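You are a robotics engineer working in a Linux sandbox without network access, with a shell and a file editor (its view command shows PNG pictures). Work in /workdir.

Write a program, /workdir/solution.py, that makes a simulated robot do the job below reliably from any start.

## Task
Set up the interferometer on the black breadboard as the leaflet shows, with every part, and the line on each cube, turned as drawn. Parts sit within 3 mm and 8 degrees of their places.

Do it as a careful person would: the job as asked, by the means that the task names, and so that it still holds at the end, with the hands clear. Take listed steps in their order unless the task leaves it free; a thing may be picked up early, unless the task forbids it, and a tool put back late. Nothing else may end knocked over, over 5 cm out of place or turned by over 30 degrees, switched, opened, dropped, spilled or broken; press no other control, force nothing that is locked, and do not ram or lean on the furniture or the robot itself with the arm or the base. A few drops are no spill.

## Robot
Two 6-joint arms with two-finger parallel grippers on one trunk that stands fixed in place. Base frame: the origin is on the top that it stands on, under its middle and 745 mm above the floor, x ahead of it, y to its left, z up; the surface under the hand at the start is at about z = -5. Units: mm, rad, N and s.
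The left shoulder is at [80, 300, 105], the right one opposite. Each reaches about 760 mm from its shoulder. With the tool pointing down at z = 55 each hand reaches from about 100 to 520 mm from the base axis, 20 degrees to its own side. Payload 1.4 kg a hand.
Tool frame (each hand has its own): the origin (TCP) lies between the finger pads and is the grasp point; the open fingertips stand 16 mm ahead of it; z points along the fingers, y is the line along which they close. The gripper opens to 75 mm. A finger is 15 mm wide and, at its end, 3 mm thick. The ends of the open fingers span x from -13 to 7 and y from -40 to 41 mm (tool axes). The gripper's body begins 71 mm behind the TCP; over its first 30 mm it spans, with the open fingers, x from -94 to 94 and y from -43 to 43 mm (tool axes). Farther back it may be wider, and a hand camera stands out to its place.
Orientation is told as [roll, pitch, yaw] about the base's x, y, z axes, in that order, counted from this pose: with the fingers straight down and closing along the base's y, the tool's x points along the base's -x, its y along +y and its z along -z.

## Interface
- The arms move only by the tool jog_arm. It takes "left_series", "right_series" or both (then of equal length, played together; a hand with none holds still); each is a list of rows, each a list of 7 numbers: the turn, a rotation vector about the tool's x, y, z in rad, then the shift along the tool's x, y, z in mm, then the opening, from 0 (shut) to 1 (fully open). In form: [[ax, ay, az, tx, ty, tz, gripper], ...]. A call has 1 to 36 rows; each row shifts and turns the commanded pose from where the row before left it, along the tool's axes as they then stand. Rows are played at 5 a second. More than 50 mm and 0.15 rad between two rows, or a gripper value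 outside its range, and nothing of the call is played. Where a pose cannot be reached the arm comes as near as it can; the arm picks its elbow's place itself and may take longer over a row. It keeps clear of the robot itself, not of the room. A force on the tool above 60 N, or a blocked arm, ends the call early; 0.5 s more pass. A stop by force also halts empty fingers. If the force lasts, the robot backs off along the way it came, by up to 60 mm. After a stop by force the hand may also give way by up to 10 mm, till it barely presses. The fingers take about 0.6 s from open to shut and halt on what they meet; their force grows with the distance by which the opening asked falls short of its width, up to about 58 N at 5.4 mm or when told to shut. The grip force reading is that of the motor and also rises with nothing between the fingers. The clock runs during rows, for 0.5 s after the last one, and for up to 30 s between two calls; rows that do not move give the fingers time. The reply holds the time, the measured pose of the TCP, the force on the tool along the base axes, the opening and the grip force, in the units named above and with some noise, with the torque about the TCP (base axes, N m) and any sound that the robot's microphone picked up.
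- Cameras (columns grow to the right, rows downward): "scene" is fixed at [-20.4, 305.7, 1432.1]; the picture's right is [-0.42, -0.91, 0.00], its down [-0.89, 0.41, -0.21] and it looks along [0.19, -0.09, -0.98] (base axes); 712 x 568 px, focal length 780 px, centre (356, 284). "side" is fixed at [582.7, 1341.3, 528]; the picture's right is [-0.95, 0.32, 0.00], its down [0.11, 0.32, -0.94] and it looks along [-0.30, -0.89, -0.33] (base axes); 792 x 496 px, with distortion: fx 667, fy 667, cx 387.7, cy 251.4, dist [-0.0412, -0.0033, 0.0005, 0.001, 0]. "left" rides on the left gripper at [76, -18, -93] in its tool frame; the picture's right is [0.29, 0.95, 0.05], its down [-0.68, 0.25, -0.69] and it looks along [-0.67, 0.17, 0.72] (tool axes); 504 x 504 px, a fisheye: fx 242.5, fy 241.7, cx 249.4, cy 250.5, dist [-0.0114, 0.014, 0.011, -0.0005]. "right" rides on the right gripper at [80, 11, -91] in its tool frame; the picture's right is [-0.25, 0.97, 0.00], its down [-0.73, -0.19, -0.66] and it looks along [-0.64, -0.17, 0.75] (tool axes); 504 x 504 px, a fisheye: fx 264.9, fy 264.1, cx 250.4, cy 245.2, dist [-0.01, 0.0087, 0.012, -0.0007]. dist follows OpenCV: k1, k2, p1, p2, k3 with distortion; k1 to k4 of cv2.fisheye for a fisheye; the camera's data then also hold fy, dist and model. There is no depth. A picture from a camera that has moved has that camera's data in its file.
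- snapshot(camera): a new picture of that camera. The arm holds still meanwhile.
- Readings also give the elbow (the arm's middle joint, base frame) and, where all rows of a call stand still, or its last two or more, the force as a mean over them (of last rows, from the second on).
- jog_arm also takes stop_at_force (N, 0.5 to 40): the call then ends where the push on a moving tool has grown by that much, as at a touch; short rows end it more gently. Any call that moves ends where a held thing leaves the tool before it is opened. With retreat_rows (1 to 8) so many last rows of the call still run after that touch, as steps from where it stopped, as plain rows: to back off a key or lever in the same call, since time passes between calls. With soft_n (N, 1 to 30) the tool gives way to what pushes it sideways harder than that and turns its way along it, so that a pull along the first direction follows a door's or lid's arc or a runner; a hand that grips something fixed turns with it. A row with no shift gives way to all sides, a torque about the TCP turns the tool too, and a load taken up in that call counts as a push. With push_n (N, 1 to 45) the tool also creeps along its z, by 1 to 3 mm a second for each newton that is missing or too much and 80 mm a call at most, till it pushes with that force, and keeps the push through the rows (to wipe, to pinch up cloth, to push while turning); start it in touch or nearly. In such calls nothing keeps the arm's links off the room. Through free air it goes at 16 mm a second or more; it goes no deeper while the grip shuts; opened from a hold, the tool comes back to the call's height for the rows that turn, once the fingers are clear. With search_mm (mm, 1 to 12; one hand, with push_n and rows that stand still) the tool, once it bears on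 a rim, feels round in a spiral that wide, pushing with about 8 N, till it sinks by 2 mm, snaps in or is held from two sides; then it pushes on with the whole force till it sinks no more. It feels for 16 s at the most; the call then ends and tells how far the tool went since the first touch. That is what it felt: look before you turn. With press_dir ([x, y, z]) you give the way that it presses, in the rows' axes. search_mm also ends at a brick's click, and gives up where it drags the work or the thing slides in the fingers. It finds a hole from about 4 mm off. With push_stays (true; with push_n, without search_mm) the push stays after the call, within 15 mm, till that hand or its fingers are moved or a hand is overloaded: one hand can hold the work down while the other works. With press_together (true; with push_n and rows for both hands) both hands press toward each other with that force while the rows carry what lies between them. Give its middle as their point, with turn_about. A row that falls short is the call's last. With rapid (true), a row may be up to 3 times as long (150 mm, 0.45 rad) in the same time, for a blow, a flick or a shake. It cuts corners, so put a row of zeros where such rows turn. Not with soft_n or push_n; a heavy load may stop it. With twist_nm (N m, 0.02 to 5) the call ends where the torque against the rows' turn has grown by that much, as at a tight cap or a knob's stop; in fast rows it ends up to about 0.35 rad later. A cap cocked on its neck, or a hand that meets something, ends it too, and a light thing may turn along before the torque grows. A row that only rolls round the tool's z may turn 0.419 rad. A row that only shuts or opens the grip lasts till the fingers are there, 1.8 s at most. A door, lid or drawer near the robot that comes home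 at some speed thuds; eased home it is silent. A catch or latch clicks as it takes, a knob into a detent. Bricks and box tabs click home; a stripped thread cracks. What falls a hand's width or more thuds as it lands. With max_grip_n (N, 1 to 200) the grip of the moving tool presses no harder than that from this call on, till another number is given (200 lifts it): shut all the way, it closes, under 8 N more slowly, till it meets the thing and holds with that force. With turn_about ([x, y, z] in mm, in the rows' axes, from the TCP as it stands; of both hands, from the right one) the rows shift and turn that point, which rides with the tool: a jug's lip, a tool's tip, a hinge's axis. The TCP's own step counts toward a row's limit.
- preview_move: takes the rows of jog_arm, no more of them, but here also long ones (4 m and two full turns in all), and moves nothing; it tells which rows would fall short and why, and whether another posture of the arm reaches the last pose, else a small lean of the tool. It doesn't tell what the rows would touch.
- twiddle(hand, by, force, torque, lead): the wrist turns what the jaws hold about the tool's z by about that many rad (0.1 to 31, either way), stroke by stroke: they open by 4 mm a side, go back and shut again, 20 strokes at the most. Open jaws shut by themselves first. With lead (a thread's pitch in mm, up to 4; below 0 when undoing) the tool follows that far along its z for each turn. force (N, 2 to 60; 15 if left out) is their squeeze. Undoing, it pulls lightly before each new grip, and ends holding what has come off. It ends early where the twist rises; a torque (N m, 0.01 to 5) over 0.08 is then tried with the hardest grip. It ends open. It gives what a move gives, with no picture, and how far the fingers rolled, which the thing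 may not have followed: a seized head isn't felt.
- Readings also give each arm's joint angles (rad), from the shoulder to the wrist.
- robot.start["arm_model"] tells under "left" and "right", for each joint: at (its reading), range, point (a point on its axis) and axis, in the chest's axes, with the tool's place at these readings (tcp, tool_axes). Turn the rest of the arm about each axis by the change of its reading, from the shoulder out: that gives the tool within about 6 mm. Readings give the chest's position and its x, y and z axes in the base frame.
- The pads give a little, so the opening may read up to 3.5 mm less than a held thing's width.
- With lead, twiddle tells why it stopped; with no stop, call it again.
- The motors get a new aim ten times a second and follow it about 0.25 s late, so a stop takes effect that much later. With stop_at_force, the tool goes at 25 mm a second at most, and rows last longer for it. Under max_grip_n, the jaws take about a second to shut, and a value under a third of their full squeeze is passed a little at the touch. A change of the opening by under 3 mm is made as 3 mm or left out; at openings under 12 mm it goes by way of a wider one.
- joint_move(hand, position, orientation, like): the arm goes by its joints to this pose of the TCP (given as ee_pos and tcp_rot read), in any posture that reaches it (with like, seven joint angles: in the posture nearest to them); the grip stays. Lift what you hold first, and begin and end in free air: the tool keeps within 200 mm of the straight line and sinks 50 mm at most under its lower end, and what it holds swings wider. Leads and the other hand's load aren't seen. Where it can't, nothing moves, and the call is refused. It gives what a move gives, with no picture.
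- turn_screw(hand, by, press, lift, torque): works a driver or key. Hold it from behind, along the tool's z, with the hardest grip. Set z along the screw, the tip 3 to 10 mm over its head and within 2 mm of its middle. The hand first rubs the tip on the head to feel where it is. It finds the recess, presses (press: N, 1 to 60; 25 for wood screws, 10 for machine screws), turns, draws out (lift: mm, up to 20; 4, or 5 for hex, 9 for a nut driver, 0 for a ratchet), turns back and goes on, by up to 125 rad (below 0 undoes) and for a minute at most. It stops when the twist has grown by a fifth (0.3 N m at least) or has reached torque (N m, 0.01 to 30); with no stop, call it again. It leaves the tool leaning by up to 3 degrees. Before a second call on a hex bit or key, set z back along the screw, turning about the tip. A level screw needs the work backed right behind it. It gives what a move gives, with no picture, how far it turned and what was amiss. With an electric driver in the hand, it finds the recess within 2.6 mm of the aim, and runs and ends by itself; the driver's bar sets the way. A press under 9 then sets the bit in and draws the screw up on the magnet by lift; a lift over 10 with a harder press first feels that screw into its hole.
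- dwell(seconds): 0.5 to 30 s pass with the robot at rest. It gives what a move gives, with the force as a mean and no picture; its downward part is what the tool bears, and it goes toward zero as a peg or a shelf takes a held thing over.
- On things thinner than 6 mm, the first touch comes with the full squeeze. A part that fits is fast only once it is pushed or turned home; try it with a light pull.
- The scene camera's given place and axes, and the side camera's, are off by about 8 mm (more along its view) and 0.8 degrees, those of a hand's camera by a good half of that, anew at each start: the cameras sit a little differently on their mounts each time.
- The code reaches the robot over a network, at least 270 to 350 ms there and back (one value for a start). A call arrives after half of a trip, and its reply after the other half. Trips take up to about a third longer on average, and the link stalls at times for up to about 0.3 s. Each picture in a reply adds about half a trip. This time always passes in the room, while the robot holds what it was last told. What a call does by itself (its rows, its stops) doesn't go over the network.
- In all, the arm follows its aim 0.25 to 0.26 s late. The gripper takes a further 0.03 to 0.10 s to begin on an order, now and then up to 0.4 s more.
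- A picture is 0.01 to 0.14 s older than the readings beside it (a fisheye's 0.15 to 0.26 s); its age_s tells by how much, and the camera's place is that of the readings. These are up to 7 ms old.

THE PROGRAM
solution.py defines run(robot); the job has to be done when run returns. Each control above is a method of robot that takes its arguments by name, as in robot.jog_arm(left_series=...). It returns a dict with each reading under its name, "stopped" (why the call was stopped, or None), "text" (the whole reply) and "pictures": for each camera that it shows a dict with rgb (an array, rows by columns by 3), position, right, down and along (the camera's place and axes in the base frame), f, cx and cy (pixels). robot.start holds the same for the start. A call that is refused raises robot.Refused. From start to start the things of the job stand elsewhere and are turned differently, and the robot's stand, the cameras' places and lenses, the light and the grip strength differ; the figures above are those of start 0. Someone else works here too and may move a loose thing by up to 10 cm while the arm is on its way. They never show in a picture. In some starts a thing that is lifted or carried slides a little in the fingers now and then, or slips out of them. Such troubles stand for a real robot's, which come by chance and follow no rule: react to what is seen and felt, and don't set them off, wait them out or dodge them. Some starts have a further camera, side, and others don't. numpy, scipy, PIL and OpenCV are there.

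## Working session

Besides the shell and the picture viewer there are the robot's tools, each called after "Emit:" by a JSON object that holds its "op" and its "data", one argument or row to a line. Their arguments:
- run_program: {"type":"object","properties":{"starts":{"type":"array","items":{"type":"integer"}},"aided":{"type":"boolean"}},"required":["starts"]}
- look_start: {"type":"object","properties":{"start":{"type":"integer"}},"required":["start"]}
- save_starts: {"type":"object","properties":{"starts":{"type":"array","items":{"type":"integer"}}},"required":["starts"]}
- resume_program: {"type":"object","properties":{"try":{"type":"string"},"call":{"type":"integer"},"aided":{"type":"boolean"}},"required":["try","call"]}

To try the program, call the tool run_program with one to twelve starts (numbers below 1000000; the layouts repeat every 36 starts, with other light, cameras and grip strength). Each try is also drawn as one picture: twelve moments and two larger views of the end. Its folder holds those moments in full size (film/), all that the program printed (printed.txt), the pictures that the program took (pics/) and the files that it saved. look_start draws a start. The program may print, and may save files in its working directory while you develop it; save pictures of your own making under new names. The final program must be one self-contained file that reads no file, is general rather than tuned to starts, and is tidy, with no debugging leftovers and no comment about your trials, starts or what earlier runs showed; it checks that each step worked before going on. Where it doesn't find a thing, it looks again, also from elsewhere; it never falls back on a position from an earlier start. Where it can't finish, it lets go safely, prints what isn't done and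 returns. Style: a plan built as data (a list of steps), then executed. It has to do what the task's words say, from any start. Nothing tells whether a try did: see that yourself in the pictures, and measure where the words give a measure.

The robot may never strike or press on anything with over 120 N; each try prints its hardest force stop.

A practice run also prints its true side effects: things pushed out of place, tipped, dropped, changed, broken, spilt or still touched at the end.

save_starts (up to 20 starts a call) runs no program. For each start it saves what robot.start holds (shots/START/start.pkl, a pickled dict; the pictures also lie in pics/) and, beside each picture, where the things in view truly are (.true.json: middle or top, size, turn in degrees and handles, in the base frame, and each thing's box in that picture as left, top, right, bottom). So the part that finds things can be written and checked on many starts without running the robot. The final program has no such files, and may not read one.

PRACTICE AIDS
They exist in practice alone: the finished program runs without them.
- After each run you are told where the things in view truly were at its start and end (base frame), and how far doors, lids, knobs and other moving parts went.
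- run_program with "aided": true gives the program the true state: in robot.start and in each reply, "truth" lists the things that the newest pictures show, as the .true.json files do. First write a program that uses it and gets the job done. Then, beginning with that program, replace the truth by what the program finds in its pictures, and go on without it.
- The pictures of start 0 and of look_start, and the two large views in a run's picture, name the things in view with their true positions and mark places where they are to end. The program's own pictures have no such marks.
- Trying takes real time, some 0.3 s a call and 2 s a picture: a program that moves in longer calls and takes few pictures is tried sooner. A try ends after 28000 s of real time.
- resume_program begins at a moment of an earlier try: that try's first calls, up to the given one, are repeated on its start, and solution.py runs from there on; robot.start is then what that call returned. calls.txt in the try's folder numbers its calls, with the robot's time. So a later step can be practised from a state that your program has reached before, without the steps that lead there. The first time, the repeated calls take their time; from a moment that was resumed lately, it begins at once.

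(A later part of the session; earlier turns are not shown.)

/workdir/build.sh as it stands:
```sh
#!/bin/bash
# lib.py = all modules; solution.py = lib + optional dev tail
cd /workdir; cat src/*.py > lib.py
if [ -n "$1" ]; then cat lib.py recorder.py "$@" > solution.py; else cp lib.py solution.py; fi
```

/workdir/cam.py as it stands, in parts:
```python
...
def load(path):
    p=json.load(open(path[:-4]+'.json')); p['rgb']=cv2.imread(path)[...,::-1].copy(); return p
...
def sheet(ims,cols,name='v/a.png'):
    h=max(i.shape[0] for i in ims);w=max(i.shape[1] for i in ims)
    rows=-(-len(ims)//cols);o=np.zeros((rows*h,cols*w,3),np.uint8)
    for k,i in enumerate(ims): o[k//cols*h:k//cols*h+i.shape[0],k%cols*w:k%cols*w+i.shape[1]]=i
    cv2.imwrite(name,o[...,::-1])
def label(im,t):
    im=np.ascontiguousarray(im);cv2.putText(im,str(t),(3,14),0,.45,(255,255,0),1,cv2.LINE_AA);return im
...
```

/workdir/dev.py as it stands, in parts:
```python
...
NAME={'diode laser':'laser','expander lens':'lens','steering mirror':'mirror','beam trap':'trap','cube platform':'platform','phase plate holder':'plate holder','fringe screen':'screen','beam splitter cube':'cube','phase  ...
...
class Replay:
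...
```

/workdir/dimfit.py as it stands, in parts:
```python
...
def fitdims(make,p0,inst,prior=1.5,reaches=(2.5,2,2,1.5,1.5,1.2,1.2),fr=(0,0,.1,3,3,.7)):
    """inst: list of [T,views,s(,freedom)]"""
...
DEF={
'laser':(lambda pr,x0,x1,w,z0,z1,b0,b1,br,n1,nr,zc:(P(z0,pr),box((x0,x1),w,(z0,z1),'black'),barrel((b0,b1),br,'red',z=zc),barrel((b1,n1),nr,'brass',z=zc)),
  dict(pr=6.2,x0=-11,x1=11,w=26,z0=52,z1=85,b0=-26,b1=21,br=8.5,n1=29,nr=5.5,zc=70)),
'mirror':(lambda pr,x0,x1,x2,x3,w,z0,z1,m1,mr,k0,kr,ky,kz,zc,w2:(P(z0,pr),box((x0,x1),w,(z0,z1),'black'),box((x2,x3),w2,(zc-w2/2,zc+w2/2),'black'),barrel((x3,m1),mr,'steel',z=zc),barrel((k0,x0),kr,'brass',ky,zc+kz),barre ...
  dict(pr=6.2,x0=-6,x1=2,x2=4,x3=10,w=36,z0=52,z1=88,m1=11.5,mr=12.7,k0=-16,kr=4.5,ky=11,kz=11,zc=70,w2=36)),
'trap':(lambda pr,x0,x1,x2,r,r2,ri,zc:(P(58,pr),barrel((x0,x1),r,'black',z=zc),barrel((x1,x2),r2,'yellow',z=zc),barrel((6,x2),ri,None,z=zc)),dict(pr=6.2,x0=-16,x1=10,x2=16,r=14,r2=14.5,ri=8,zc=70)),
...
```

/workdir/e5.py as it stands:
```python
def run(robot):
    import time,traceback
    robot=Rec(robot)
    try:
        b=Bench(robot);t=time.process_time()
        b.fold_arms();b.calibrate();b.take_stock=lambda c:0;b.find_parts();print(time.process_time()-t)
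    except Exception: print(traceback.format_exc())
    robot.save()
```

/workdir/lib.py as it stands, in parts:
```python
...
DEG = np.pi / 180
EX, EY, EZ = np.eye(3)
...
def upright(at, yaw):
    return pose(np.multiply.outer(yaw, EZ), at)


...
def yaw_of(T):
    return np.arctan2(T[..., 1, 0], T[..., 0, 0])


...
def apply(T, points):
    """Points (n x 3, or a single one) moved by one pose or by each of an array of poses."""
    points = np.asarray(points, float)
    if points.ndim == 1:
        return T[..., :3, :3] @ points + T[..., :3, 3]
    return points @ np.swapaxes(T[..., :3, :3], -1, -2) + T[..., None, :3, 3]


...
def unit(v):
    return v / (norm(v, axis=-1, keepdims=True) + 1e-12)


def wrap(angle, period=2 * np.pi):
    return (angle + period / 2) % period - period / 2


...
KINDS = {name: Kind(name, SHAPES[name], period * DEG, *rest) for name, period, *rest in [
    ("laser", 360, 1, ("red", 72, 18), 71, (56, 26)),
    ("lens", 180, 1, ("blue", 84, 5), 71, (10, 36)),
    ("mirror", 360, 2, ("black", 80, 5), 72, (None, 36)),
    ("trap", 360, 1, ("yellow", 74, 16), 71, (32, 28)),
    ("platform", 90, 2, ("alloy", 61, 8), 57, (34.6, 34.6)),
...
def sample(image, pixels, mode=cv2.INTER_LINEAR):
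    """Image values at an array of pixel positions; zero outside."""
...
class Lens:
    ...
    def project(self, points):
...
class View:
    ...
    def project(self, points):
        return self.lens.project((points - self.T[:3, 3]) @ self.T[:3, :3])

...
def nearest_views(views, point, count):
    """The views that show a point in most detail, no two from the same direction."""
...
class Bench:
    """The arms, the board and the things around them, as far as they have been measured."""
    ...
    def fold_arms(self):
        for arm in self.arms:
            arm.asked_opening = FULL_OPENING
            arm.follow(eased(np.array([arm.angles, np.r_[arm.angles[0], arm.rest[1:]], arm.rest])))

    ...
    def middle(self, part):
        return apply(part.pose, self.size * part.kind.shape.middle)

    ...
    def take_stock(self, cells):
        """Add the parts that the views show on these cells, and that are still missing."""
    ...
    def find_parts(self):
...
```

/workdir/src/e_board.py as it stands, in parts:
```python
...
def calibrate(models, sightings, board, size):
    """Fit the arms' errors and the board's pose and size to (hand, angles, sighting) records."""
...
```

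```bash
cd /workdir && ./build.sh e5.py && cat t14.py t16.py cam.py dimfit.py && du -sh runs && df -h . | tail -1 && free -g | head -2
```

```text
from dev import *
from multiprocessing import Pool
import lib;lib.JOINT_LOW[1]=-1.535
def f(st):
    R=Replay(f'009_start{st}');b=Bench(R);b.fold_arms();b.find_board();b.calibrate();b.overview()
    b.robot=None
    for a in b.arms: a.robot=None
    for v in b.overviews+b.closeups:
        for k in ('balanced','tensor','edges','paints','bare_table'): v.__dict__.pop(k,None)
    T={}
    for n,k,r in R.log:
        for t in r.get('truth',[]): T[t['name'],tuple(t['centre'])]=t
    b.truth=list(T.values())
    pickle.dump(b,open(f'b/{st}.pkl','wb'));return st,(b.sightings,b.board,b.size)
import os;os.makedirs('b',exist_ok=True)
pickle.dump(dict(Pool(2).map(f,[0,2,3,4,5,6,7,8,14,27,30,32])),open('b/sg.pkl','wb'))
from dev import *
from multiprocessing import Pool
def f(st):
    b=pickle.load(open(f'b/{st}.pkl','rb'));v=b.overviews[-1];out=[];t0=time.time();R={};ts=0
    near=np.min([norm(CELLS-[60,y,0],axis=-1) for y in (300,-300)],0)<720
    on=cv2.morphologyEx(np.uint8(np.any([sample(u.bare_table,u.project(CELLS))>.5 for u in b.overviews],0)),cv2.MORPH_DILATE,disc(70))>0
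    places=CELLS[(b.backdrop[0]<1)&near&on]+EZ*b.table
    for k,kind in KINDS.items():
        tr=[t for t in b.truth if NAME.get(t['name'])==k];t1=time.time()
        sp=scan(kind,b.size,v,places+EZ*{'screen':4,'plate':5}.get(k,0),10);F=[];ts+=time.time()-t1
        for i,p in enumerate(sp):
            vs=nearest_views(b.closeups,p+EZ*kind.mark[1],4)
            F.append((*fit_standing(kind,b.size,vs+[v],p,6),i,len(vs)))
        hit=set();s=k[:7];R[k]=F
        for t in tr:
            m=[a for a in F if norm(a[1][:2,3]-t['centre'][:2])<22];hit|={a[2] for a in m}
            if m: a=max(m,key=lambda a:a[0]);s+=f' {a[0]*100:.0f}#{a[2]}'+(f'v{a[3]}' if a[3]<4 else '')+('Y' if abs(wrap(yaw_of(a[1])-(t['yaw']-(0 if k in('laser','cube') else 90))*DEG,kind.period))>.25 else '')
            else: s+=' MISS'
        w=max([(a[0],a[3]) for a in F if a[2] not in hit]+[(0,4)]);s+=f' /{100*w[0]:.0f}'+(f'v{w[1]}' if w[1]<4 else '');out.append(s)
    pickle.dump(R,open(f'b/F{st}.pkl','wb'))
    return f'{st} {ts:.0f}/{time.time()-t0:.0f}s '+' | '.join(out)
print('\n'.join(Pool(2).map(f,[0,2,3,4,5,6,7,8,14,27,30,32])))
import numpy as np, cv2, json, pickle
def load(path):
    p=json.load(open(path[:-4]+'.json')); p['rgb']=cv2.imread(path)[...,::-1].copy(); return p
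def camR(p): return np.array([p['right'],p['down'],p['along']]).T
def proj(p,X):
    c=(np.asarray(X,float)-np.array(p['position']))@camR(p)
    fy=p.get('fy',p['f'])
    if p.get('model')=='fisheye':
        r=np.hypot(c[...,0],c[...,1])+1e-9;t=np.arctan2(r,c[...,2]);k=p['dist'];t2=t*t
        d=t*(1+t2*(k[0]+t2*(k[1]+t2*(k[2]+t2*k[3]))))/r
        x,y=c[...,0]*d,c[...,1]*d
    else:
        x,y=c[...,0]/c[...,2],c[...,1]/c[...,2]
        if 'dist' in p:
            k=p['dist'];r2=x*x+y*y;g=1+r2*(k[0]+r2*(k[1]+r2*k[4]))
            x,y=x*g+2*k[2]*x*y+k[3]*(r2+2*x*x),y*g+k[2]*(r2+2*y*y)+2*k[3]*x*y
    return np.stack([p['f']*x+p['cx'],fy*y+p['cy']],-1)
def lookat(p,X,w=110,n=440,up=(0,0,1)):
    X=np.array(X,float);z=X-np.array(p['position']);z/=np.linalg.norm(z);x=np.cross(z,up);x/=np.linalg.norm(x);y=np.cross(z,x)
    g=(np.arange(n)-n/2+.5)*w/n
    P=X+g[None,:,None]*x+g[:,None,None]*y
    return cv2.remap(p['rgb'],proj(p,P).astype(np.float32),None,cv2.INTER_CUBIC)
def ortho(p,z,x0=-100,x1=750,y0=-750,y1=950,mm=1.):
    xs=np.arange(x1,x0,-mm);ys=np.arange(y1,y0,-mm)
    P=np.stack(np.broadcast_arrays(xs[:,None],ys[None,:],z),-1)
    return cv2.remap(p['rgb'],proj(p,P).astype(np.float32),None,cv2.INTER_CUBIC)
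def sheet(ims,cols,name='v/a.png'):
    h=max(i.shape[0] for i in ims);w=max(i.shape[1] for i in ims)
    rows=-(-len(ims)//cols);o=np.zeros((rows*h,cols*w,3),np.uint8)
    for k,i in enumerate(ims): o[k//cols*h:k//cols*h+i.shape[0],k%cols*w:k%cols*w+i.shape[1]]=i
    cv2.imwrite(name,o[...,::-1])
def label(im,t):
    im=np.ascontiguousarray(im);cv2.putText(im,str(t),(3,14),0,.45,(255,255,0),1,cv2.LINE_AA);return im
def views(run):
    out=[];last=None
    for n,k,r in pickle.load(open(f'runs/{run}/log.pkl','rb')):
        if 'left_ee_pos' in r: last=r
        if n=='snapshot':
            p=dict(r['pictures'][k['camera']]);p['name']=k['camera'];p['read']=last;p['truth']=r.get('truth');out.append(p)
    return out
def plot(series,title='',w=300,h=220,line=False):
    im=np.full((h,w,3),255,np.uint8);X=np.concatenate([s[0] for s in series]);Y=np.concatenate([s[1] for s in series])
    x0,x1,y0,y1=X.min(),X.max()+1e-9,Y.min(),Y.max()+1e-9
    f=lambda x,y:(int(40+(x-x0)/(x1-x0)*(w-50)),int(h-20-(y-y0)/(y1-y0)*(h-40)))
    cv2.line(im,f(x0,0),f(x1,0),(200,200,200));cv2.line(im,f(0,y0),f(0,y1),(200,200,200))
    for (x,y),c in zip(series,[(0,0,220),(220,0,0),(0,150,0),(0,0,0),(200,120,0),(160,0,160)]*9):
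        P=[f(a,b) for a,b in zip(x,y)]
        for p in P: cv2.circle(im,p,2,c,-1)
        if line: cv2.polylines(im,[np.int32(P)],False,c)
    for t,p in ((f'{y0:.2f}',(0,h-20)),(f'{y1:.2f}',(0,22)),(f'{x0:.2f}',(35,h-4)),(f'{x1:.2f}',(w-45,h-4)),(title,(70,12))): cv2.putText(im,t,p,0,.38,(0,0,0),1,cv2.LINE_AA)
    return im
from dev import *
def raw(sh,eye):
    pcs=[s.edges(sh.gap) for s in sh.solids]+[s.outline(eye,sh.gap) for s in sh.solids if s.round and s.paint]
    return np.vstack([p for p,_ in pcs]),np.vstack([a for _,a in pcs])
class Light(Shape):
    def __init__(s,*so,gap=2.13): s.solids=so;s.gap=gap;s.radius=55
def fitdims(make,p0,inst,prior=1.5,reaches=(2.5,2,2,1.5,1.5,1.2,1.2),fr=(0,0,.1,3,3,.7)):
    """inst: list of [T,views,s(,freedom)]"""
    keys=list(p0);p=np.array([p0[k] for k in keys],float);pp=p.copy();n=len(p);X=np.zeros((len(inst),6))
    mk_=lambda p:Light(*make(**dict(zip(keys,p))))
    for reach in reaches:
        N=n+6*len(inst);A=np.zeros((N,N));b=np.zeros(N);A[:n,:n]=np.eye(n)/prior**2;b[:n]=(pp-p)/prior**2
        sh=mk_(p);shs=[mk_(p+1e-5*e) for e in np.eye(n)];allg=[]
        for k,it in enumerate(inst):
            T0,vs,s=it[:3];f=np.array(it[3] if len(it)>3 else fr);sl=np.r_[:n,n+6*k:n+6*k+6]
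            A[n+6*k:n+6*k+6,n+6*k:n+6*k+6]+=np.eye(6);b[n+6*k:n+6*k+6]-=X[k]
            T=T0@nudge(X[k]*f);Ts=T0@nudge((X[k]+1e-4*np.eye(6))*f)
            for v in vs:
                eye=apply(inv(T),v.T[:3,3])/s;P,al=raw(sh,eye)
                m=(np.abs(sh.distance(P))<.2)&~sh.hides(P,eye)&(np.abs(np.sum(unit(eye-P)*al,1))<.95)
                Wd=apply(T,P[m]*s);st=unit(v.project(Wd+.5*al[m]@T[:3,:3].T)-v.project(Wd));nr=np.c_[-st[:,1],st[:,0]]
                fo,w=nearest_edges(v,Wd,nr,reach);g=lambda Q:np.sum((v.project(Q)-fo)*nr,-1);g0=g(Wd)
                J=np.vstack([[(g(apply(T,raw(q,eye)[0][m]*s))-g0)/1e-5 for q in shs],(g(apply(Ts,P[m]*s))-g0)/1e-4])
                w=w/(1+(g0/(.4*reach))**2);A[np.ix_(sl,sl)]+=(J*w)@J.T;b[sl]-=J@(w*g0);allg+=list(np.abs(g0[w>0]))
        d=np.linalg.solve(A,b);p=p+d[:n];X+=d[n:].reshape(-1,6)
    sd=np.sqrt(np.diag(inv(A)))
    print(' '.join(f'{k}={v:.2f}({e:.2f})' for k,v,e in zip(keys,p,sd)),'med',np.median(allg).round(2),'dz',X[:,5]*fr[5])
    return Shape(*make(**dict(zip(keys,p)))),[it[0]@nudge(x*np.array(it[3] if len(it)>3 else fr)) for it,x in zip(inst,X)]
P=lambda top,r:pillar((0,top),r,'steel')
DEF={
'laser':(lambda pr,x0,x1,w,z0,z1,b0,b1,br,n1,nr,zc:(P(z0,pr),box((x0,x1),w,(z0,z1),'black'),barrel((b0,b1),br,'red',z=zc),barrel((b1,n1),nr,'brass',z=zc)),
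  dict(pr=6.2,x0=-11,x1=11,w=26,z0=52,z1=85,b0=-26,b1=21,br=8.5,n1=29,nr=5.5,zc=70)),
'mirror':(lambda pr,x0,x1,x2,x3,w,z0,z1,m1,mr,k0,kr,ky,kz,zc,w2:(P(z0,pr),box((x0,x1),w,(z0,z1),'black'),box((x2,x3),w2,(zc-w2/2,zc+w2/2),'black'),barrel((x3,m1),mr,'steel',z=zc),barrel((k0,x0),kr,'brass',ky,zc+kz),barrel((k0,x0),kr,'brass',-ky,zc-kz)),
  dict(pr=6.2,x0=-6,x1=2,x2=4,x3=10,w=36,z0=52,z1=88,m1=11.5,mr=12.7,k0=-16,kr=4.5,ky=11,kz=11,zc=70,w2=36)),
'trap':(lambda pr,x0,x1,x2,r,r2,ri,zc:(P(58,pr),barrel((x0,x1),r,'black',z=zc),barrel((x1,x2),r2,'yellow',z=zc),barrel((6,x2),ri,None,z=zc)),dict(pr=6.2,x0=-16,x1=10,x2=16,r=14,r2=14.5,ri=8,zc=70)),
'platform':(lambda pr,w,z0,z1,wi,zf:(P(z0,pr),box(w,w,(z0,z1),'alloy'),box(wi,wi,(zf,z1),None)),dict(pr=6.2,w=34.6,z0=51.3,z1=63.3,wi=26.6,zf=57.3)),
'plate holder':(lambda pr,d,w,z0,z1,di,wi:(P(z0,pr),box(d,w,(z0,z1),'green'),box(di,wi,(50,z1),None)),dict(pr=6.2,d=15,w=45,z0=47,z1=61,di=7,wi=37)),
'screen':(lambda pr,d,w,z0,z1,t,cw,c0,c1:(P(z0,pr),box(d,w,(z0,z1),'black'),box(t,cw,(c0,c1),'card')),dict(pr=6.2,d=10,w=18,z0=44,z1=50,t=3,cw=48,c0=48,c1=94)),
'cube':(lambda w,h,l,t:(box(w,w,(0,h),'glass'),box(l,t,(h,h+.1),'ink',EZ*45*DEG)),dict(w=25.4,h=25.4,l=31,t=3)),
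'plate':(lambda t,w,h,r,z:(box(t,w,(11,h),'orange'),barrel((-t/2,t/2),r,None,z=z)),dict(t=6,w=36,h=46,r=9,z=20)),
'lens':(lambda pr,t,r,ri,zc:(P(53,pr),barrel((-t,t),r,'blue',z=zc),barrel((-t,t),ri,None,z=zc)),dict(pr=6.2,t=5,r=18,ri=12,zc=70)),
}
if __name__=='__main__':
  import sys
  res=pickle.load(open('res.pkl','rb'));W={st:wviews(st) for st in (20,24)};ims=[]
  for k in sys.argv[1:] or res:
    inst=[[T,[W[st][0][i] for i in ix],W[st][2]] for _,st,T,ix in sorted(res[k],key=lambda a:a[0])]
    print(k);sh,Ts=fitdims(*DEF[k],inst)
    ims+=[overlay(inst[0][1][i],sh,inst[0][2],Ts[0],400,2*sh.radius) for i in (0,-2)]
  cam.sheet(ims,4)
1.1G	runs
/dev/vda        252G  3.6G   78G   5% /
               total        used        free      shared  buff/cache   available
Mem:               3           0           3           0           0           3
```

Emit:
{"op": "run_program", "data": {
  "starts": [0,3,6,8,14,32],
  "aided": true
}}

```text
start 0: the program ran to its end; ended at 252 s after 110 calls; force stops 0; side effects: none; picture: runs/010_start0/film.png
truly, at the start (base frame, mm): diode laser middle [268.0, 536.0, 36.0], turned 94.0 degrees; expander lens middle [470.0, 130.0, 37.0], turned -161.0 degrees; cube platform middle [497.0, -151.0, 26.0], turned 132.0 degrees; cube platform middle [284.0, -136.0, 26.0], turned -161.0 degrees; steering mirror middle [167.0, 180.0, 37.0], turned 60.0 degrees; steering mirror middle [306.0, -189.0, 37.0], turned -80.0 degrees; phase plate holder middle [492.0, 46.0, 25.0], turned -45.0 degrees; fringe screen middle [388.0, 422.0, 44.0], turned 23.0 degrees; beam trap middle [453.0, 194.0, 36.0], turned 28.0 degrees; beam splitter cube middle [487.0, -21.0, 7.0], turned 43.0 degrees; beam splitter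 cube middle [78.0, -156.0, 7.0], turned -151.0 degrees; phase plate middle [474.0, 304.0, 22.0], turned -128.0 degrees; objective cell middle [400.0, -350.0, 4.0], turned -133.0 degrees; phase plate stand middle [474.0, 304.0, 3.0], turned 52.0 degrees; target cell middle [313.0, -263.0, 4.0], turned -77.0 degrees; post stand middle [388.0, 422.0, 9.0], turned -83.0 degrees
truly, at the end (base frame, mm): diode laser middle [268.0, 536.0, 36.0], turned 94.0 degrees; expander lens middle [470.0, 130.0, 37.0], turned -161.0 degrees; cube platform middle [497.0, -151.0, 26.0], turned 132.0 degrees; cube platform middle [284.0, -136.0, 26.0], turned -161.0 degrees; steering mirror middle [167.0, 180.0, 37.0], turned 60.0 degrees; steering mirror middle [306.0, -189.0, 37.0], turned -80.0 degrees; phase plate holder middle [492.0, 46.0, 25.0], turned -45.0 degrees; fringe screen middle [388.0, 422.0, 44.0], turned 23.0 degrees; beam trap middle [453.0, 194.0, 36.0], turned 28.0 degrees; beam splitter cube middle [487.0, -21.0, 7.0], turned 43.0 degrees; beam splitter cube middle [78.0, -156.0, 7.0], turned -151.0 degrees; phase plate middle [474.0, 304.0, 22.0], turned -128.0 degrees; cage rod middle [197.0, -411.0, 61.0], turned -113.0 degrees; cage rod middle [236.0, -428.0, 61.0], turned -113.0 degrees; lamp puck middle [187.0, -268.0, 11.0], turned -132.0 degrees; cage plate middle [182.0, -708.0, 1.0], turned -91.0 degrees
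13.649783802

start 3: the program ran to its end; ended at 243 s after 103 calls; force stops 0; side effects: none; picture: runs/010_start3/film.png
truly, at the start (base frame, mm): diode laser middle [419.0, -4.0, 41.0], turned 111.0 degrees; expander lens middle [181.0, -510.0, 42.0], turned 35.0 degrees; cube platform middle [269.0, -483.0, 29.0], turned -146.0 degrees; cube platform middle [165.0, -52.0, 29.0], turned -162.0 degrees; steering mirror middle [480.0, -403.0, 42.0], turned -129.0 degrees; steering mirror middle [412.0, -147.0, 42.0], turned 120.0 degrees; phase plate holder middle [70.0, -68.0, 28.0], turned -158.0 degrees; fringe screen middle [308.0, 92.0, 50.0], turned -3.0 degrees; beam trap middle [383.0, 218.0, 40.0], turned 22.0 degrees; beam splitter cube middle [472.0, -323.0, 9.0], turned 15.0 degrees; beam splitter cube middle [342.0, -506.0, 9.0], turned -142.0 degrees; phase plate middle [452.0, -207.0, 25.0], turned -140.0 degrees; phase plate stand middle [452.0, -207.0, 4.0], turned 40.0 degrees; post stand middle [319.0, -414.0, 22.0], turned -87.0 degrees; post stand middle [309.0, 92.0, 11.0], turned -78.0 degrees; leaflet middle [635.0, -155.0, 132.0], turned -87.0 degrees
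truly, at the end (base frame, mm): diode laser middle [419.0, -4.0, 41.0], turned 111.0 degrees; expander lens middle [181.0, -510.0, 42.0], turned 35.0 degrees; cube platform middle [269.0, -483.0, 29.0], turned -146.0 degrees; cube platform middle [165.0, -52.0, 29.0], turned -162.0 degrees; steering mirror middle [480.0, -403.0, 42.0], turned -129.0 degrees; steering mirror middle [412.0, -147.0, 42.0], turned 120.0 degrees; phase plate holder middle [70.0, -68.0, 28.0], turned -158.0 degrees; fringe screen middle [308.0, 92.0, 50.0], turned -3.0 degrees; beam trap middle [383.0, 218.0, 40.0], turned 22.0 degrees; beam splitter cube middle [472.0, -323.0, 9.0], turned 15.0 degrees; beam splitter cube middle [342.0, -506.0, 9.0], turned -142.0 degrees; phase plate middle [452.0, -207.0, 25.0], turned -140.0 degrees; lamp puck middle [216.0, -689.0, 12.0], turned -118.0 degrees; post stand middle [309.0, 92.0, 11.0], turned -78.0 degrees; cage rod middle [327.0, -786.0, 68.0], turned -89.0 degrees; post stand middle [319.0, -414.0, 22.0], turned -87.0 degrees
12.455978511

start 6: the program ran to its end; ended at 250 s after 108 calls; force stops 0; side effects: none; picture: runs/010_start6/film.png
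truly, at the start (base frame, mm): diode laser middle [207.0, 20.0, 35.0], turned 30.0 degrees; expander lens middle [169.0, 347.0, 36.0], turned 43.0 degrees; cube platform middle [477.0, 114.0, 24.0], turned 167.0 degrees; cube platform middle [474.0, -17.0, 24.0], turned 24.0 degrees; steering mirror middle [584.0, 410.0, 36.0], turned 78.0 degrees; steering mirror middle [150.0, 116.0, 36.0], turned -104.0 degrees; phase plate holder middle [355.0, 567.0, 23.0], turned -55.0 degrees; fringe screen middle [403.0, 447.0, 43.0], turned 153.0 degrees; beam trap middle [421.0, 383.0, 34.0], turned 100.0 degrees; beam splitter cube middle [522.0, -116.0, 6.0], turned -11.0 degrees; beam splitter cube middle [140.0, -116.0, 6.0], turned 44.0 degrees; phase plate middle [291.0, -174.0, 21.0], turned 69.0 degrees; objective cell middle [415.0, -303.0, 3.0], turned -40.0 degrees; target cell middle [312.0, -332.0, 3.0], turned -85.0 degrees; cage rod middle [331.0, -428.0, 60.0], turned -103.0 degrees; cage rod middle [288.0, -417.0, 60.0], turned -103.0 degrees
truly, at the end (base frame, mm): diode laser middle [207.0, 20.0, 35.0], turned 30.0 degrees; expander lens middle [169.0, 347.0, 36.0], turned 43.0 degrees; cube platform middle [477.0, 114.0, 24.0], turned 167.0 degrees; cube platform middle [474.0, -17.0, 24.0], turned 24.0 degrees; steering mirror middle [584.0, 410.0, 36.0], turned 78.0 degrees; steering mirror middle [150.0, 116.0, 36.0], turned -104.0 degrees; phase plate holder middle [355.0, 567.0, 23.0], turned -55.0 degrees; fringe screen middle [403.0, 447.0, 43.0], turned 153.0 degrees; beam trap middle [421.0, 383.0, 34.0], turned 100.0 degrees; beam splitter cube middle [522.0, -116.0, 6.0], turned -11.0 degrees; beam splitter cube middle [140.0, -116.0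, 6.0], turned 44.0 degrees; phase plate middle [291.0, -174.0, 21.0], turned 69.0 degrees; cage plate middle [171.0, -681.0, 0.0], turned -91.0 degrees; cage rod middle [204.0, -397.0, 60.0], turned -103.0 degrees; cage rod middle [246.0, -407.0, 60.0], turned -103.0 degrees; cage rod middle [288.0, -417.0, 60.0], turned -103.0 degrees
12.973817672000001

start 8: the program ran to its end; ended at 260 s after 109 calls; force stops 0; side effects: none; picture: runs/010_start8/film.png
truly, at the start (base frame, mm): diode laser middle [423.0, -372.0, 36.0], turned -69.0 degrees; expander lens middle [440.0, 8.0, 37.0], turned -179.0 degrees; cube platform middle [257.0, 389.0, 25.0], turned -140.0 degrees; cube platform middle [402.0, 119.0, 25.0], turned 117.0 degrees; steering mirror middle [262.0, -292.0, 37.0], turned 160.0 degrees; steering mirror middle [286.0, -237.0, 37.0], turned 9.0 degrees; phase plate holder middle [491.0, 351.0, 24.0], turned -167.0 degrees; fringe screen middle [334.0, 272.0, 44.0], turned -40.0 degrees; beam trap middle [431.0, 238.0, 21.0], turned 87.0 degrees; beam splitter cube middle [407.0, -256.0, 7.0], turned 136.0 degrees; beam splitter cube middle [25.0, -103.0, 7.0], turned -53.0 degrees; phase plate middle [360.0, -315.0, 21.0], turned 92.0 degrees; phase plate stand middle [360.0, -315.0, 2.0], turned -88.0 degrees; post stand middle [334.0, 272.0, 8.0], turned -86.0 degrees; post stand middle [404.0, -184.0, 8.0], turned -82.0 degrees; objective cell middle [454.0, -485.0, 3.0], turned -84.0 degrees
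truly, at the end (base frame, mm): diode laser middle [423.0, -372.0, 36.0], turned -69.0 degrees; expander lens middle [440.0, 8.0, 37.0], turned -179.0 degrees; cube platform middle [257.0, 389.0, 25.0], turned -140.0 degrees; cube platform middle [402.0, 119.0, 25.0], turned 117.0 degrees; steering mirror middle [262.0, -292.0, 37.0], turned 160.0 degrees; steering mirror middle [286.0, -237.0, 37.0], turned 9.0 degrees; phase plate holder middle [491.0, 351.0, 24.0], turned -167.0 degrees; fringe screen middle [334.0, 272.0, 44.0], turned -40.0 degrees; beam trap middle [431.0, 238.0, 21.0], turned 87.0 degrees; beam splitter cube middle [407.0, -256.0, 7.0], turned 136.0 degrees; beam splitter cube middle [25.0, -103.0, 7.0], turned -53.0 degrees; phase plate middle [360.0, -315.0, 21.0], turned 92.0 degrees; cage rod middle [274.0, -574.0, 62.0], turned -74.0 degrees; lamp puck middle [209.0, -476.0, 10.0], turned -48.0 degrees; cage rod middle [316.0, -562.0, 62.0], turned -74.0 degrees; cage rod middle [359.0, -549.0, 62.0], turned -74.0 degrees
13.686812685

start 14: the program ran to its end; ended at 150 s after 66 calls; force stops 0; side effects: none; picture: runs/010_start14/film.png
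truly, at the start (base frame, mm): diode laser middle [400.0, 319.0, 39.0], turned 1.0 degrees; expander lens middle [91.0, 102.0, 41.0], turned -15.0 degrees; cube platform middle [127.0, 449.0, 28.0], turned -81.0 degrees; cube platform middle [341.0, 69.0, 28.0], turned -24.0 degrees; steering mirror middle [101.0, 522.0, 41.0], turned 91.0 degrees; steering mirror middle [1.0, 410.0, 41.0], turned 180.0 degrees; phase plate holder middle [398.0, 599.0, 27.0], turned 105.0 degrees; fringe screen middle [316.0, 754.0, 48.0], turned 50.0 degrees; beam trap middle [136.0, 582.0, 39.0], turned 6.0 degrees; beam splitter cube middle [473.0, 170.0, 8.0], turned -35.0 degrees; beam splitter cube middle [415.0, 44.0, 8.0], turned -120.0 degrees; phase plate middle [374.0, 139.0, 24.0], turned 83.0 degrees; cage rod middle [404.0, -213.0, 68.0], turned -140.0 degrees; cage rod middle [373.0, -176.0, 68.0], turned -140.0 degrees; cage rod middle [342.0, -140.0, 68.0], turned -140.0 degrees; post stand middle [295.0, 201.0, 10.0], turned -67.0 degrees
truly, at the end (base frame, mm): diode laser middle [400.0, 319.0, 39.0], turned 1.0 degrees; expander lens middle [91.0, 102.0, 41.0], turned -15.0 degrees; cube platform middle [127.0, 449.0, 28.0], turned -81.0 degrees; cube platform middle [341.0, 69.0, 28.0], turned -24.0 degrees; steering mirror middle [101.0, 522.0, 41.0], turned 91.0 degrees; steering mirror middle [1.0, 410.0, 41.0], turned 180.0 degrees; phase plate holder middle [398.0, 599.0, 27.0], turned 105.0 degrees; fringe screen middle [316.0, 754.0, 48.0], turned 50.0 degrees; beam trap middle [136.0, 582.0, 39.0], turned 6.0 degrees; beam splitter cube middle [473.0, 170.0, 8.0], turned -35.0 degrees; beam splitter cube middle [415.0, 44.0, 8.0], turned -120.0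 degrees; phase plate middle [374.0, 139.0, 24.0], turned 83.0 degrees; cage plate middle [228.0, -427.0, 1.0], turned -85.0 degrees; cage plate middle [305.0, -401.0, 1.0], turned -56.0 degrees
7.735952794000001

start 32: the program ran to its end; ended at 241 s after 97 calls; force stops 0; side effects: none; picture: runs/010_start32/film.png
truly, at the start (base frame, mm): diode laser middle [474.0, 201.0, 32.0], turned -33.0 degrees; cube platform middle [399.0, -201.0, 22.0], turned 129.0 degrees; cube platform middle [335.0, -40.0, 22.0], turned 37.0 degrees; steering mirror middle [281.0, -158.0, 34.0], turned -159.0 degrees; steering mirror middle [134.0, -24.0, 34.0], turned -169.0 degrees; phase plate holder middle [528.0, 298.0, 21.0], turned -113.0 degrees; fringe screen middle [406.0, 389.0, 41.0], turned 81.0 degrees; beam trap middle [475.0, 255.0, 32.0], turned -83.0 degrees; beam splitter cube middle [474.0, -148.0, 4.0], turned 103.0 degrees; beam splitter cube middle [482.0, 42.0, 4.0], turned 9.0 degrees; phase plate middle [666.0, 460.0, 19.0], turned -12.0 degrees; objective cell middle [418.0, -307.0, 1.0], turned -146.0 degrees; target cell middle [329.0, -296.0, 1.0], turned -117.0 degrees; cage rod middle [367.0, -415.0, 65.0], turned -93.0 degrees; cage rod middle [415.0, -418.0, 65.0], turned -93.0 degrees; post stand middle [406.0, 389.0, 5.0], turned -95.0 degrees
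truly, at the end (base frame, mm): diode laser middle [474.0, 201.0, 32.0], turned -33.0 degrees; expander lens middle [131.0, 384.0, 34.0], turned 81.0 degrees; cube platform middle [399.0, -201.0, 22.0], turned 129.0 degrees; cube platform middle [335.0, -40.0, 22.0], turned 37.0 degrees; steering mirror middle [281.0, -158.0, 34.0], turned -159.0 degrees; steering mirror middle [134.0, -24.0, 34.0], turned -169.0 degrees; phase plate holder middle [528.0, 298.0, 21.0], turned -113.0 degrees; fringe screen middle [406.0, 389.0, 41.0], turned 81.0 degrees; beam trap middle [475.0, 255.0, 32.0], turned -83.0 degrees; beam splitter cube middle [474.0, -148.0, 4.0], turned 103.0 degrees; beam splitter cube middle [482.0, 42.0, 4.0], turned 9.0 degrees; phase plate middle [666.0, 460.0, 19.0], turned -12.0 degrees; cage plate middle [187.0, -722.0, -2.0], turned -92.0 degrees; cage rod middle [270.0, -409.0, 65.0], turned -93.0 degrees; cage base middle [290.0, -581.0, 5.0], turned -75.0 degrees; cage rod middle [318.0, -412.0, 65.0], turned -93.0 degrees
12.191760706
```

```bash
cd /workdir && cat > t17.py <<'EOF'
from dev import *
from multiprocessing import Pool
import sys
def strip(b):
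    b.robot=None
    for a in b.arms: a.robot=None;a.__dict__.pop('viewpoints',None)
    for v in b.overviews+b.views:
        for k in ('balanced','tensor','edges','paints','bare_table'): v.__dict__.pop(k,None)
def f(st):
    R=Replay(f'010_start{st}');b=Bench(R);b.fold_arms();b.calibrate();b.take_stock=lambda c:0;b.find_parts();del b.take_stock
    strip(b)
    T={}
    for n,k,r in R.log:
        for t in r.get('truth',[]): T[t['name'],tuple(t['centre'])]=t
    b.truth=list(T.values())
    pickle.dump(b,open(f'b/n{st}.pkl','wb'))
if __name__=='__main__': Pool(2).map(f,[0,3,6,8,14,32])
EOF
cat > t18.py <<'EOF'
from dev import *
from multiprocessing import Pool
import sys
def f(st):
    b=pickle.load(open(f'b/n{st}.pkl','rb'));out=[];t0=time.time()
    b.take_stock(b.work_area)
    for k,kind in KINDS.items():
        tr=[t for t in b.truth if NAME.get(t['name'])==k]
        F=[(s,p) for s,p in b.dev if p.kind is kind];s=k[:7];hit=set()
        for t in tr:
            m=[i for i,a in enumerate(F) if norm(b.middle(a[1])[:2]-t['centre'][:2])<22];hit|=set(m)
            if m: i=max(m,key=lambda i:F[i][0]);a=F[i];s+=f' {a[0]*100:.0f}#{i}'+('Y' if abs(wrap(yaw_of(a[1].pose)-(t['yaw']-(0 if k in('laser','cube') else 90))*DEG,kind.period))>.1 else '')+('' if a[1] in b.parts else 'REJ')
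            else: s+=' MISS'
        w=max([a[0] for i,a in enumerate(F) if i not in hit]+[0]);s+=f' /{100*w:.0f}';out.append(s)
    pickle.dump([(p.kind.name,p.pose) for p in b.parts],open(f'b/P{st}.pkl','wb'))
    return f'{st} {len(b.views)}v {time.time()-t0:.0f}s '+' | '.join(out)
print('\n'.join(Pool(2,maxtasksperchild=1).map(f,[int(a) for a in sys.argv[1:]] or [0,3,6,8,14,32],1)))
EOF
export OMP_NUM_THREADS=1; time python3 t17.py && time python3 t18.py
```

```text
0 53v 122s laser 59#0 /0 | lens 64#0 /8 | mirror 65#0 45#1 /17 | trap 75#0 /25 | platfor 37#1 51#0 /19 | plate h 62#0 /0 | screen 50#0 /20 | cube 57#0 61#1 /18 | plate 57#0 /14
3 49v 129s laser 64#0 /0 | lens 49#0 /14 | mirror 52#0 62#1 /12 | trap 62#0 /17 | platfor 36#1 51#0 /19 | plate h 57#0 /0 | screen 60#0 /17 | cube 63#1 64#0 /17 | plate 46#0 /0
6 51v 105s laser 70#0 /0 | lens 72#0 /0 | mirror 54#0 55#1 /13 | trap 66#0 /26 | platfor 49#1 50#0 /20 | plate h 62#0 /0 | screen 55#0 /20 | cube 59#1 68#0 /17 | plate 53#0 /12
8 52v 121s laser 53#0 /0 | lens 73#0 /0 | mirror 54#0 58#1 /18 | trap MISS /20 | platfor 37#0 46#1 /21 | plate h 63#0 /0 | screen 48#0 /19 | cube 69#0 60#1 /18 | plate 38#0 /0
14 32v 101s laser 53#0 /0 | lens 45#0 /0 | mirror 52#0 33#1 /15 | trap 62#0 /17 | platfor 65#1 56#0 /19 | plate h 63#0 /0 | screen 55#1 /25 | cube 58#1 59#0 /18 | plate 41#0Y /0
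32 46v 91s laser 51#0 /0 | lens 61#0 /11 | mirror 56#0 41#1 /11 | trap 68#0 /17 | platfor 53#0 35#3 /28 | plate h 42#0 /0 | screen 53#0 /19 | cube 64#1 66#0 /21 | plate 45#0 /19
real	0m36.056s
user	1m5.249s
sys	0m1.443s

real	5m42.449s
user	10m57.397s
sys	0m6.860s
```

```bash
cd /workdir
cat > t19.py <<'EOF'
from dimfit import *
ims=[];inst=[]
for st in (0,6,8,32):
    b=pickle.load(open(f'b/n{st}.pkl','rb'));P=pickle.load(open(f'b/P{st}.pkl','rb'))
    for k in ('lens','screen'):
        T=[T for n,T in P if n==k][0];vs=nearest_views(b.views,apply(T,[0,0,70]),6)
        t=[t for t in b.truth if NAME.get(t['name'])==k][0]
        T=upright(T[:3,3],yaw_of(T)+np.pi*round(wrap((t['yaw']-90)*DEG-yaw_of(T))/np.pi))
        if k=='lens': inst.append([T,vs,b.size])
        print(st,k,b.size,t['size'],apply(inv(T),t['centre']))
        a=[apply(inv(T),v.T[:3,3]) for v in vs];o=np.argsort([x[0]/norm(x) for x in a])
        for i in (o[0],o[-1]):
            v=vs[i];c=apply(T,[0,0,62]);z=unit(c-v.T[:3,3]);x=unit(np.cross(z,EZ));y=np.cross(z,x);n=300;g=(np.arange(n)-n/2+.5)*80/n
            ims.append(cam.label(sample(v.rgb,v.project(c+g[None,:,None]*x+g[:,None,None]*y),cv2.INTER_CUBIC).copy(),f'{st} {a[i].round()}'))
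sh,Ts=fitdims(*DEF['lens'],inst)
cam.sheet(ims,4)
EOF
python3 t19.py
```

```text
0 lens 0.9573182674619399 [34.0, 12.0, 84.0] [-0.55  0.44 37.9 ]
0 screen 0.9573182674619399 [46.0, 12.0, 90.0] [ 0.68  1.65 41.07]
6 lens 0.9486726343257814 [34.0, 12.0, 84.0] [ 0.71 -0.79 39.51]
6 screen 0.9486726343257814 [46.0, 12.0, 89.0] [-1.06 -1.11 42.72]
8 lens 0.9729604150364268 [35.0, 12.0, 86.0] [ 5.22 -3.75 39.42]
8 screen 0.9729604150364268 [47.0, 13.0, 92.0] [-1.86 -3.24 42.53]
32 lens 0.9573450147147565 [34.0, 12.0, 84.0] [-9.52  0.37 38.48]
32 screen 0.9573450147147565 [46.0, 12.0, 90.0] [-9.11  1.68 41.65]
pr=6.06(0.05) t=5.01(0.04) r=17.49(0.05) ri=11.72(0.09) zc=69.20(0.19) med 0.28 dz [ 0.29  0.42 -0.34 -0.35]
```

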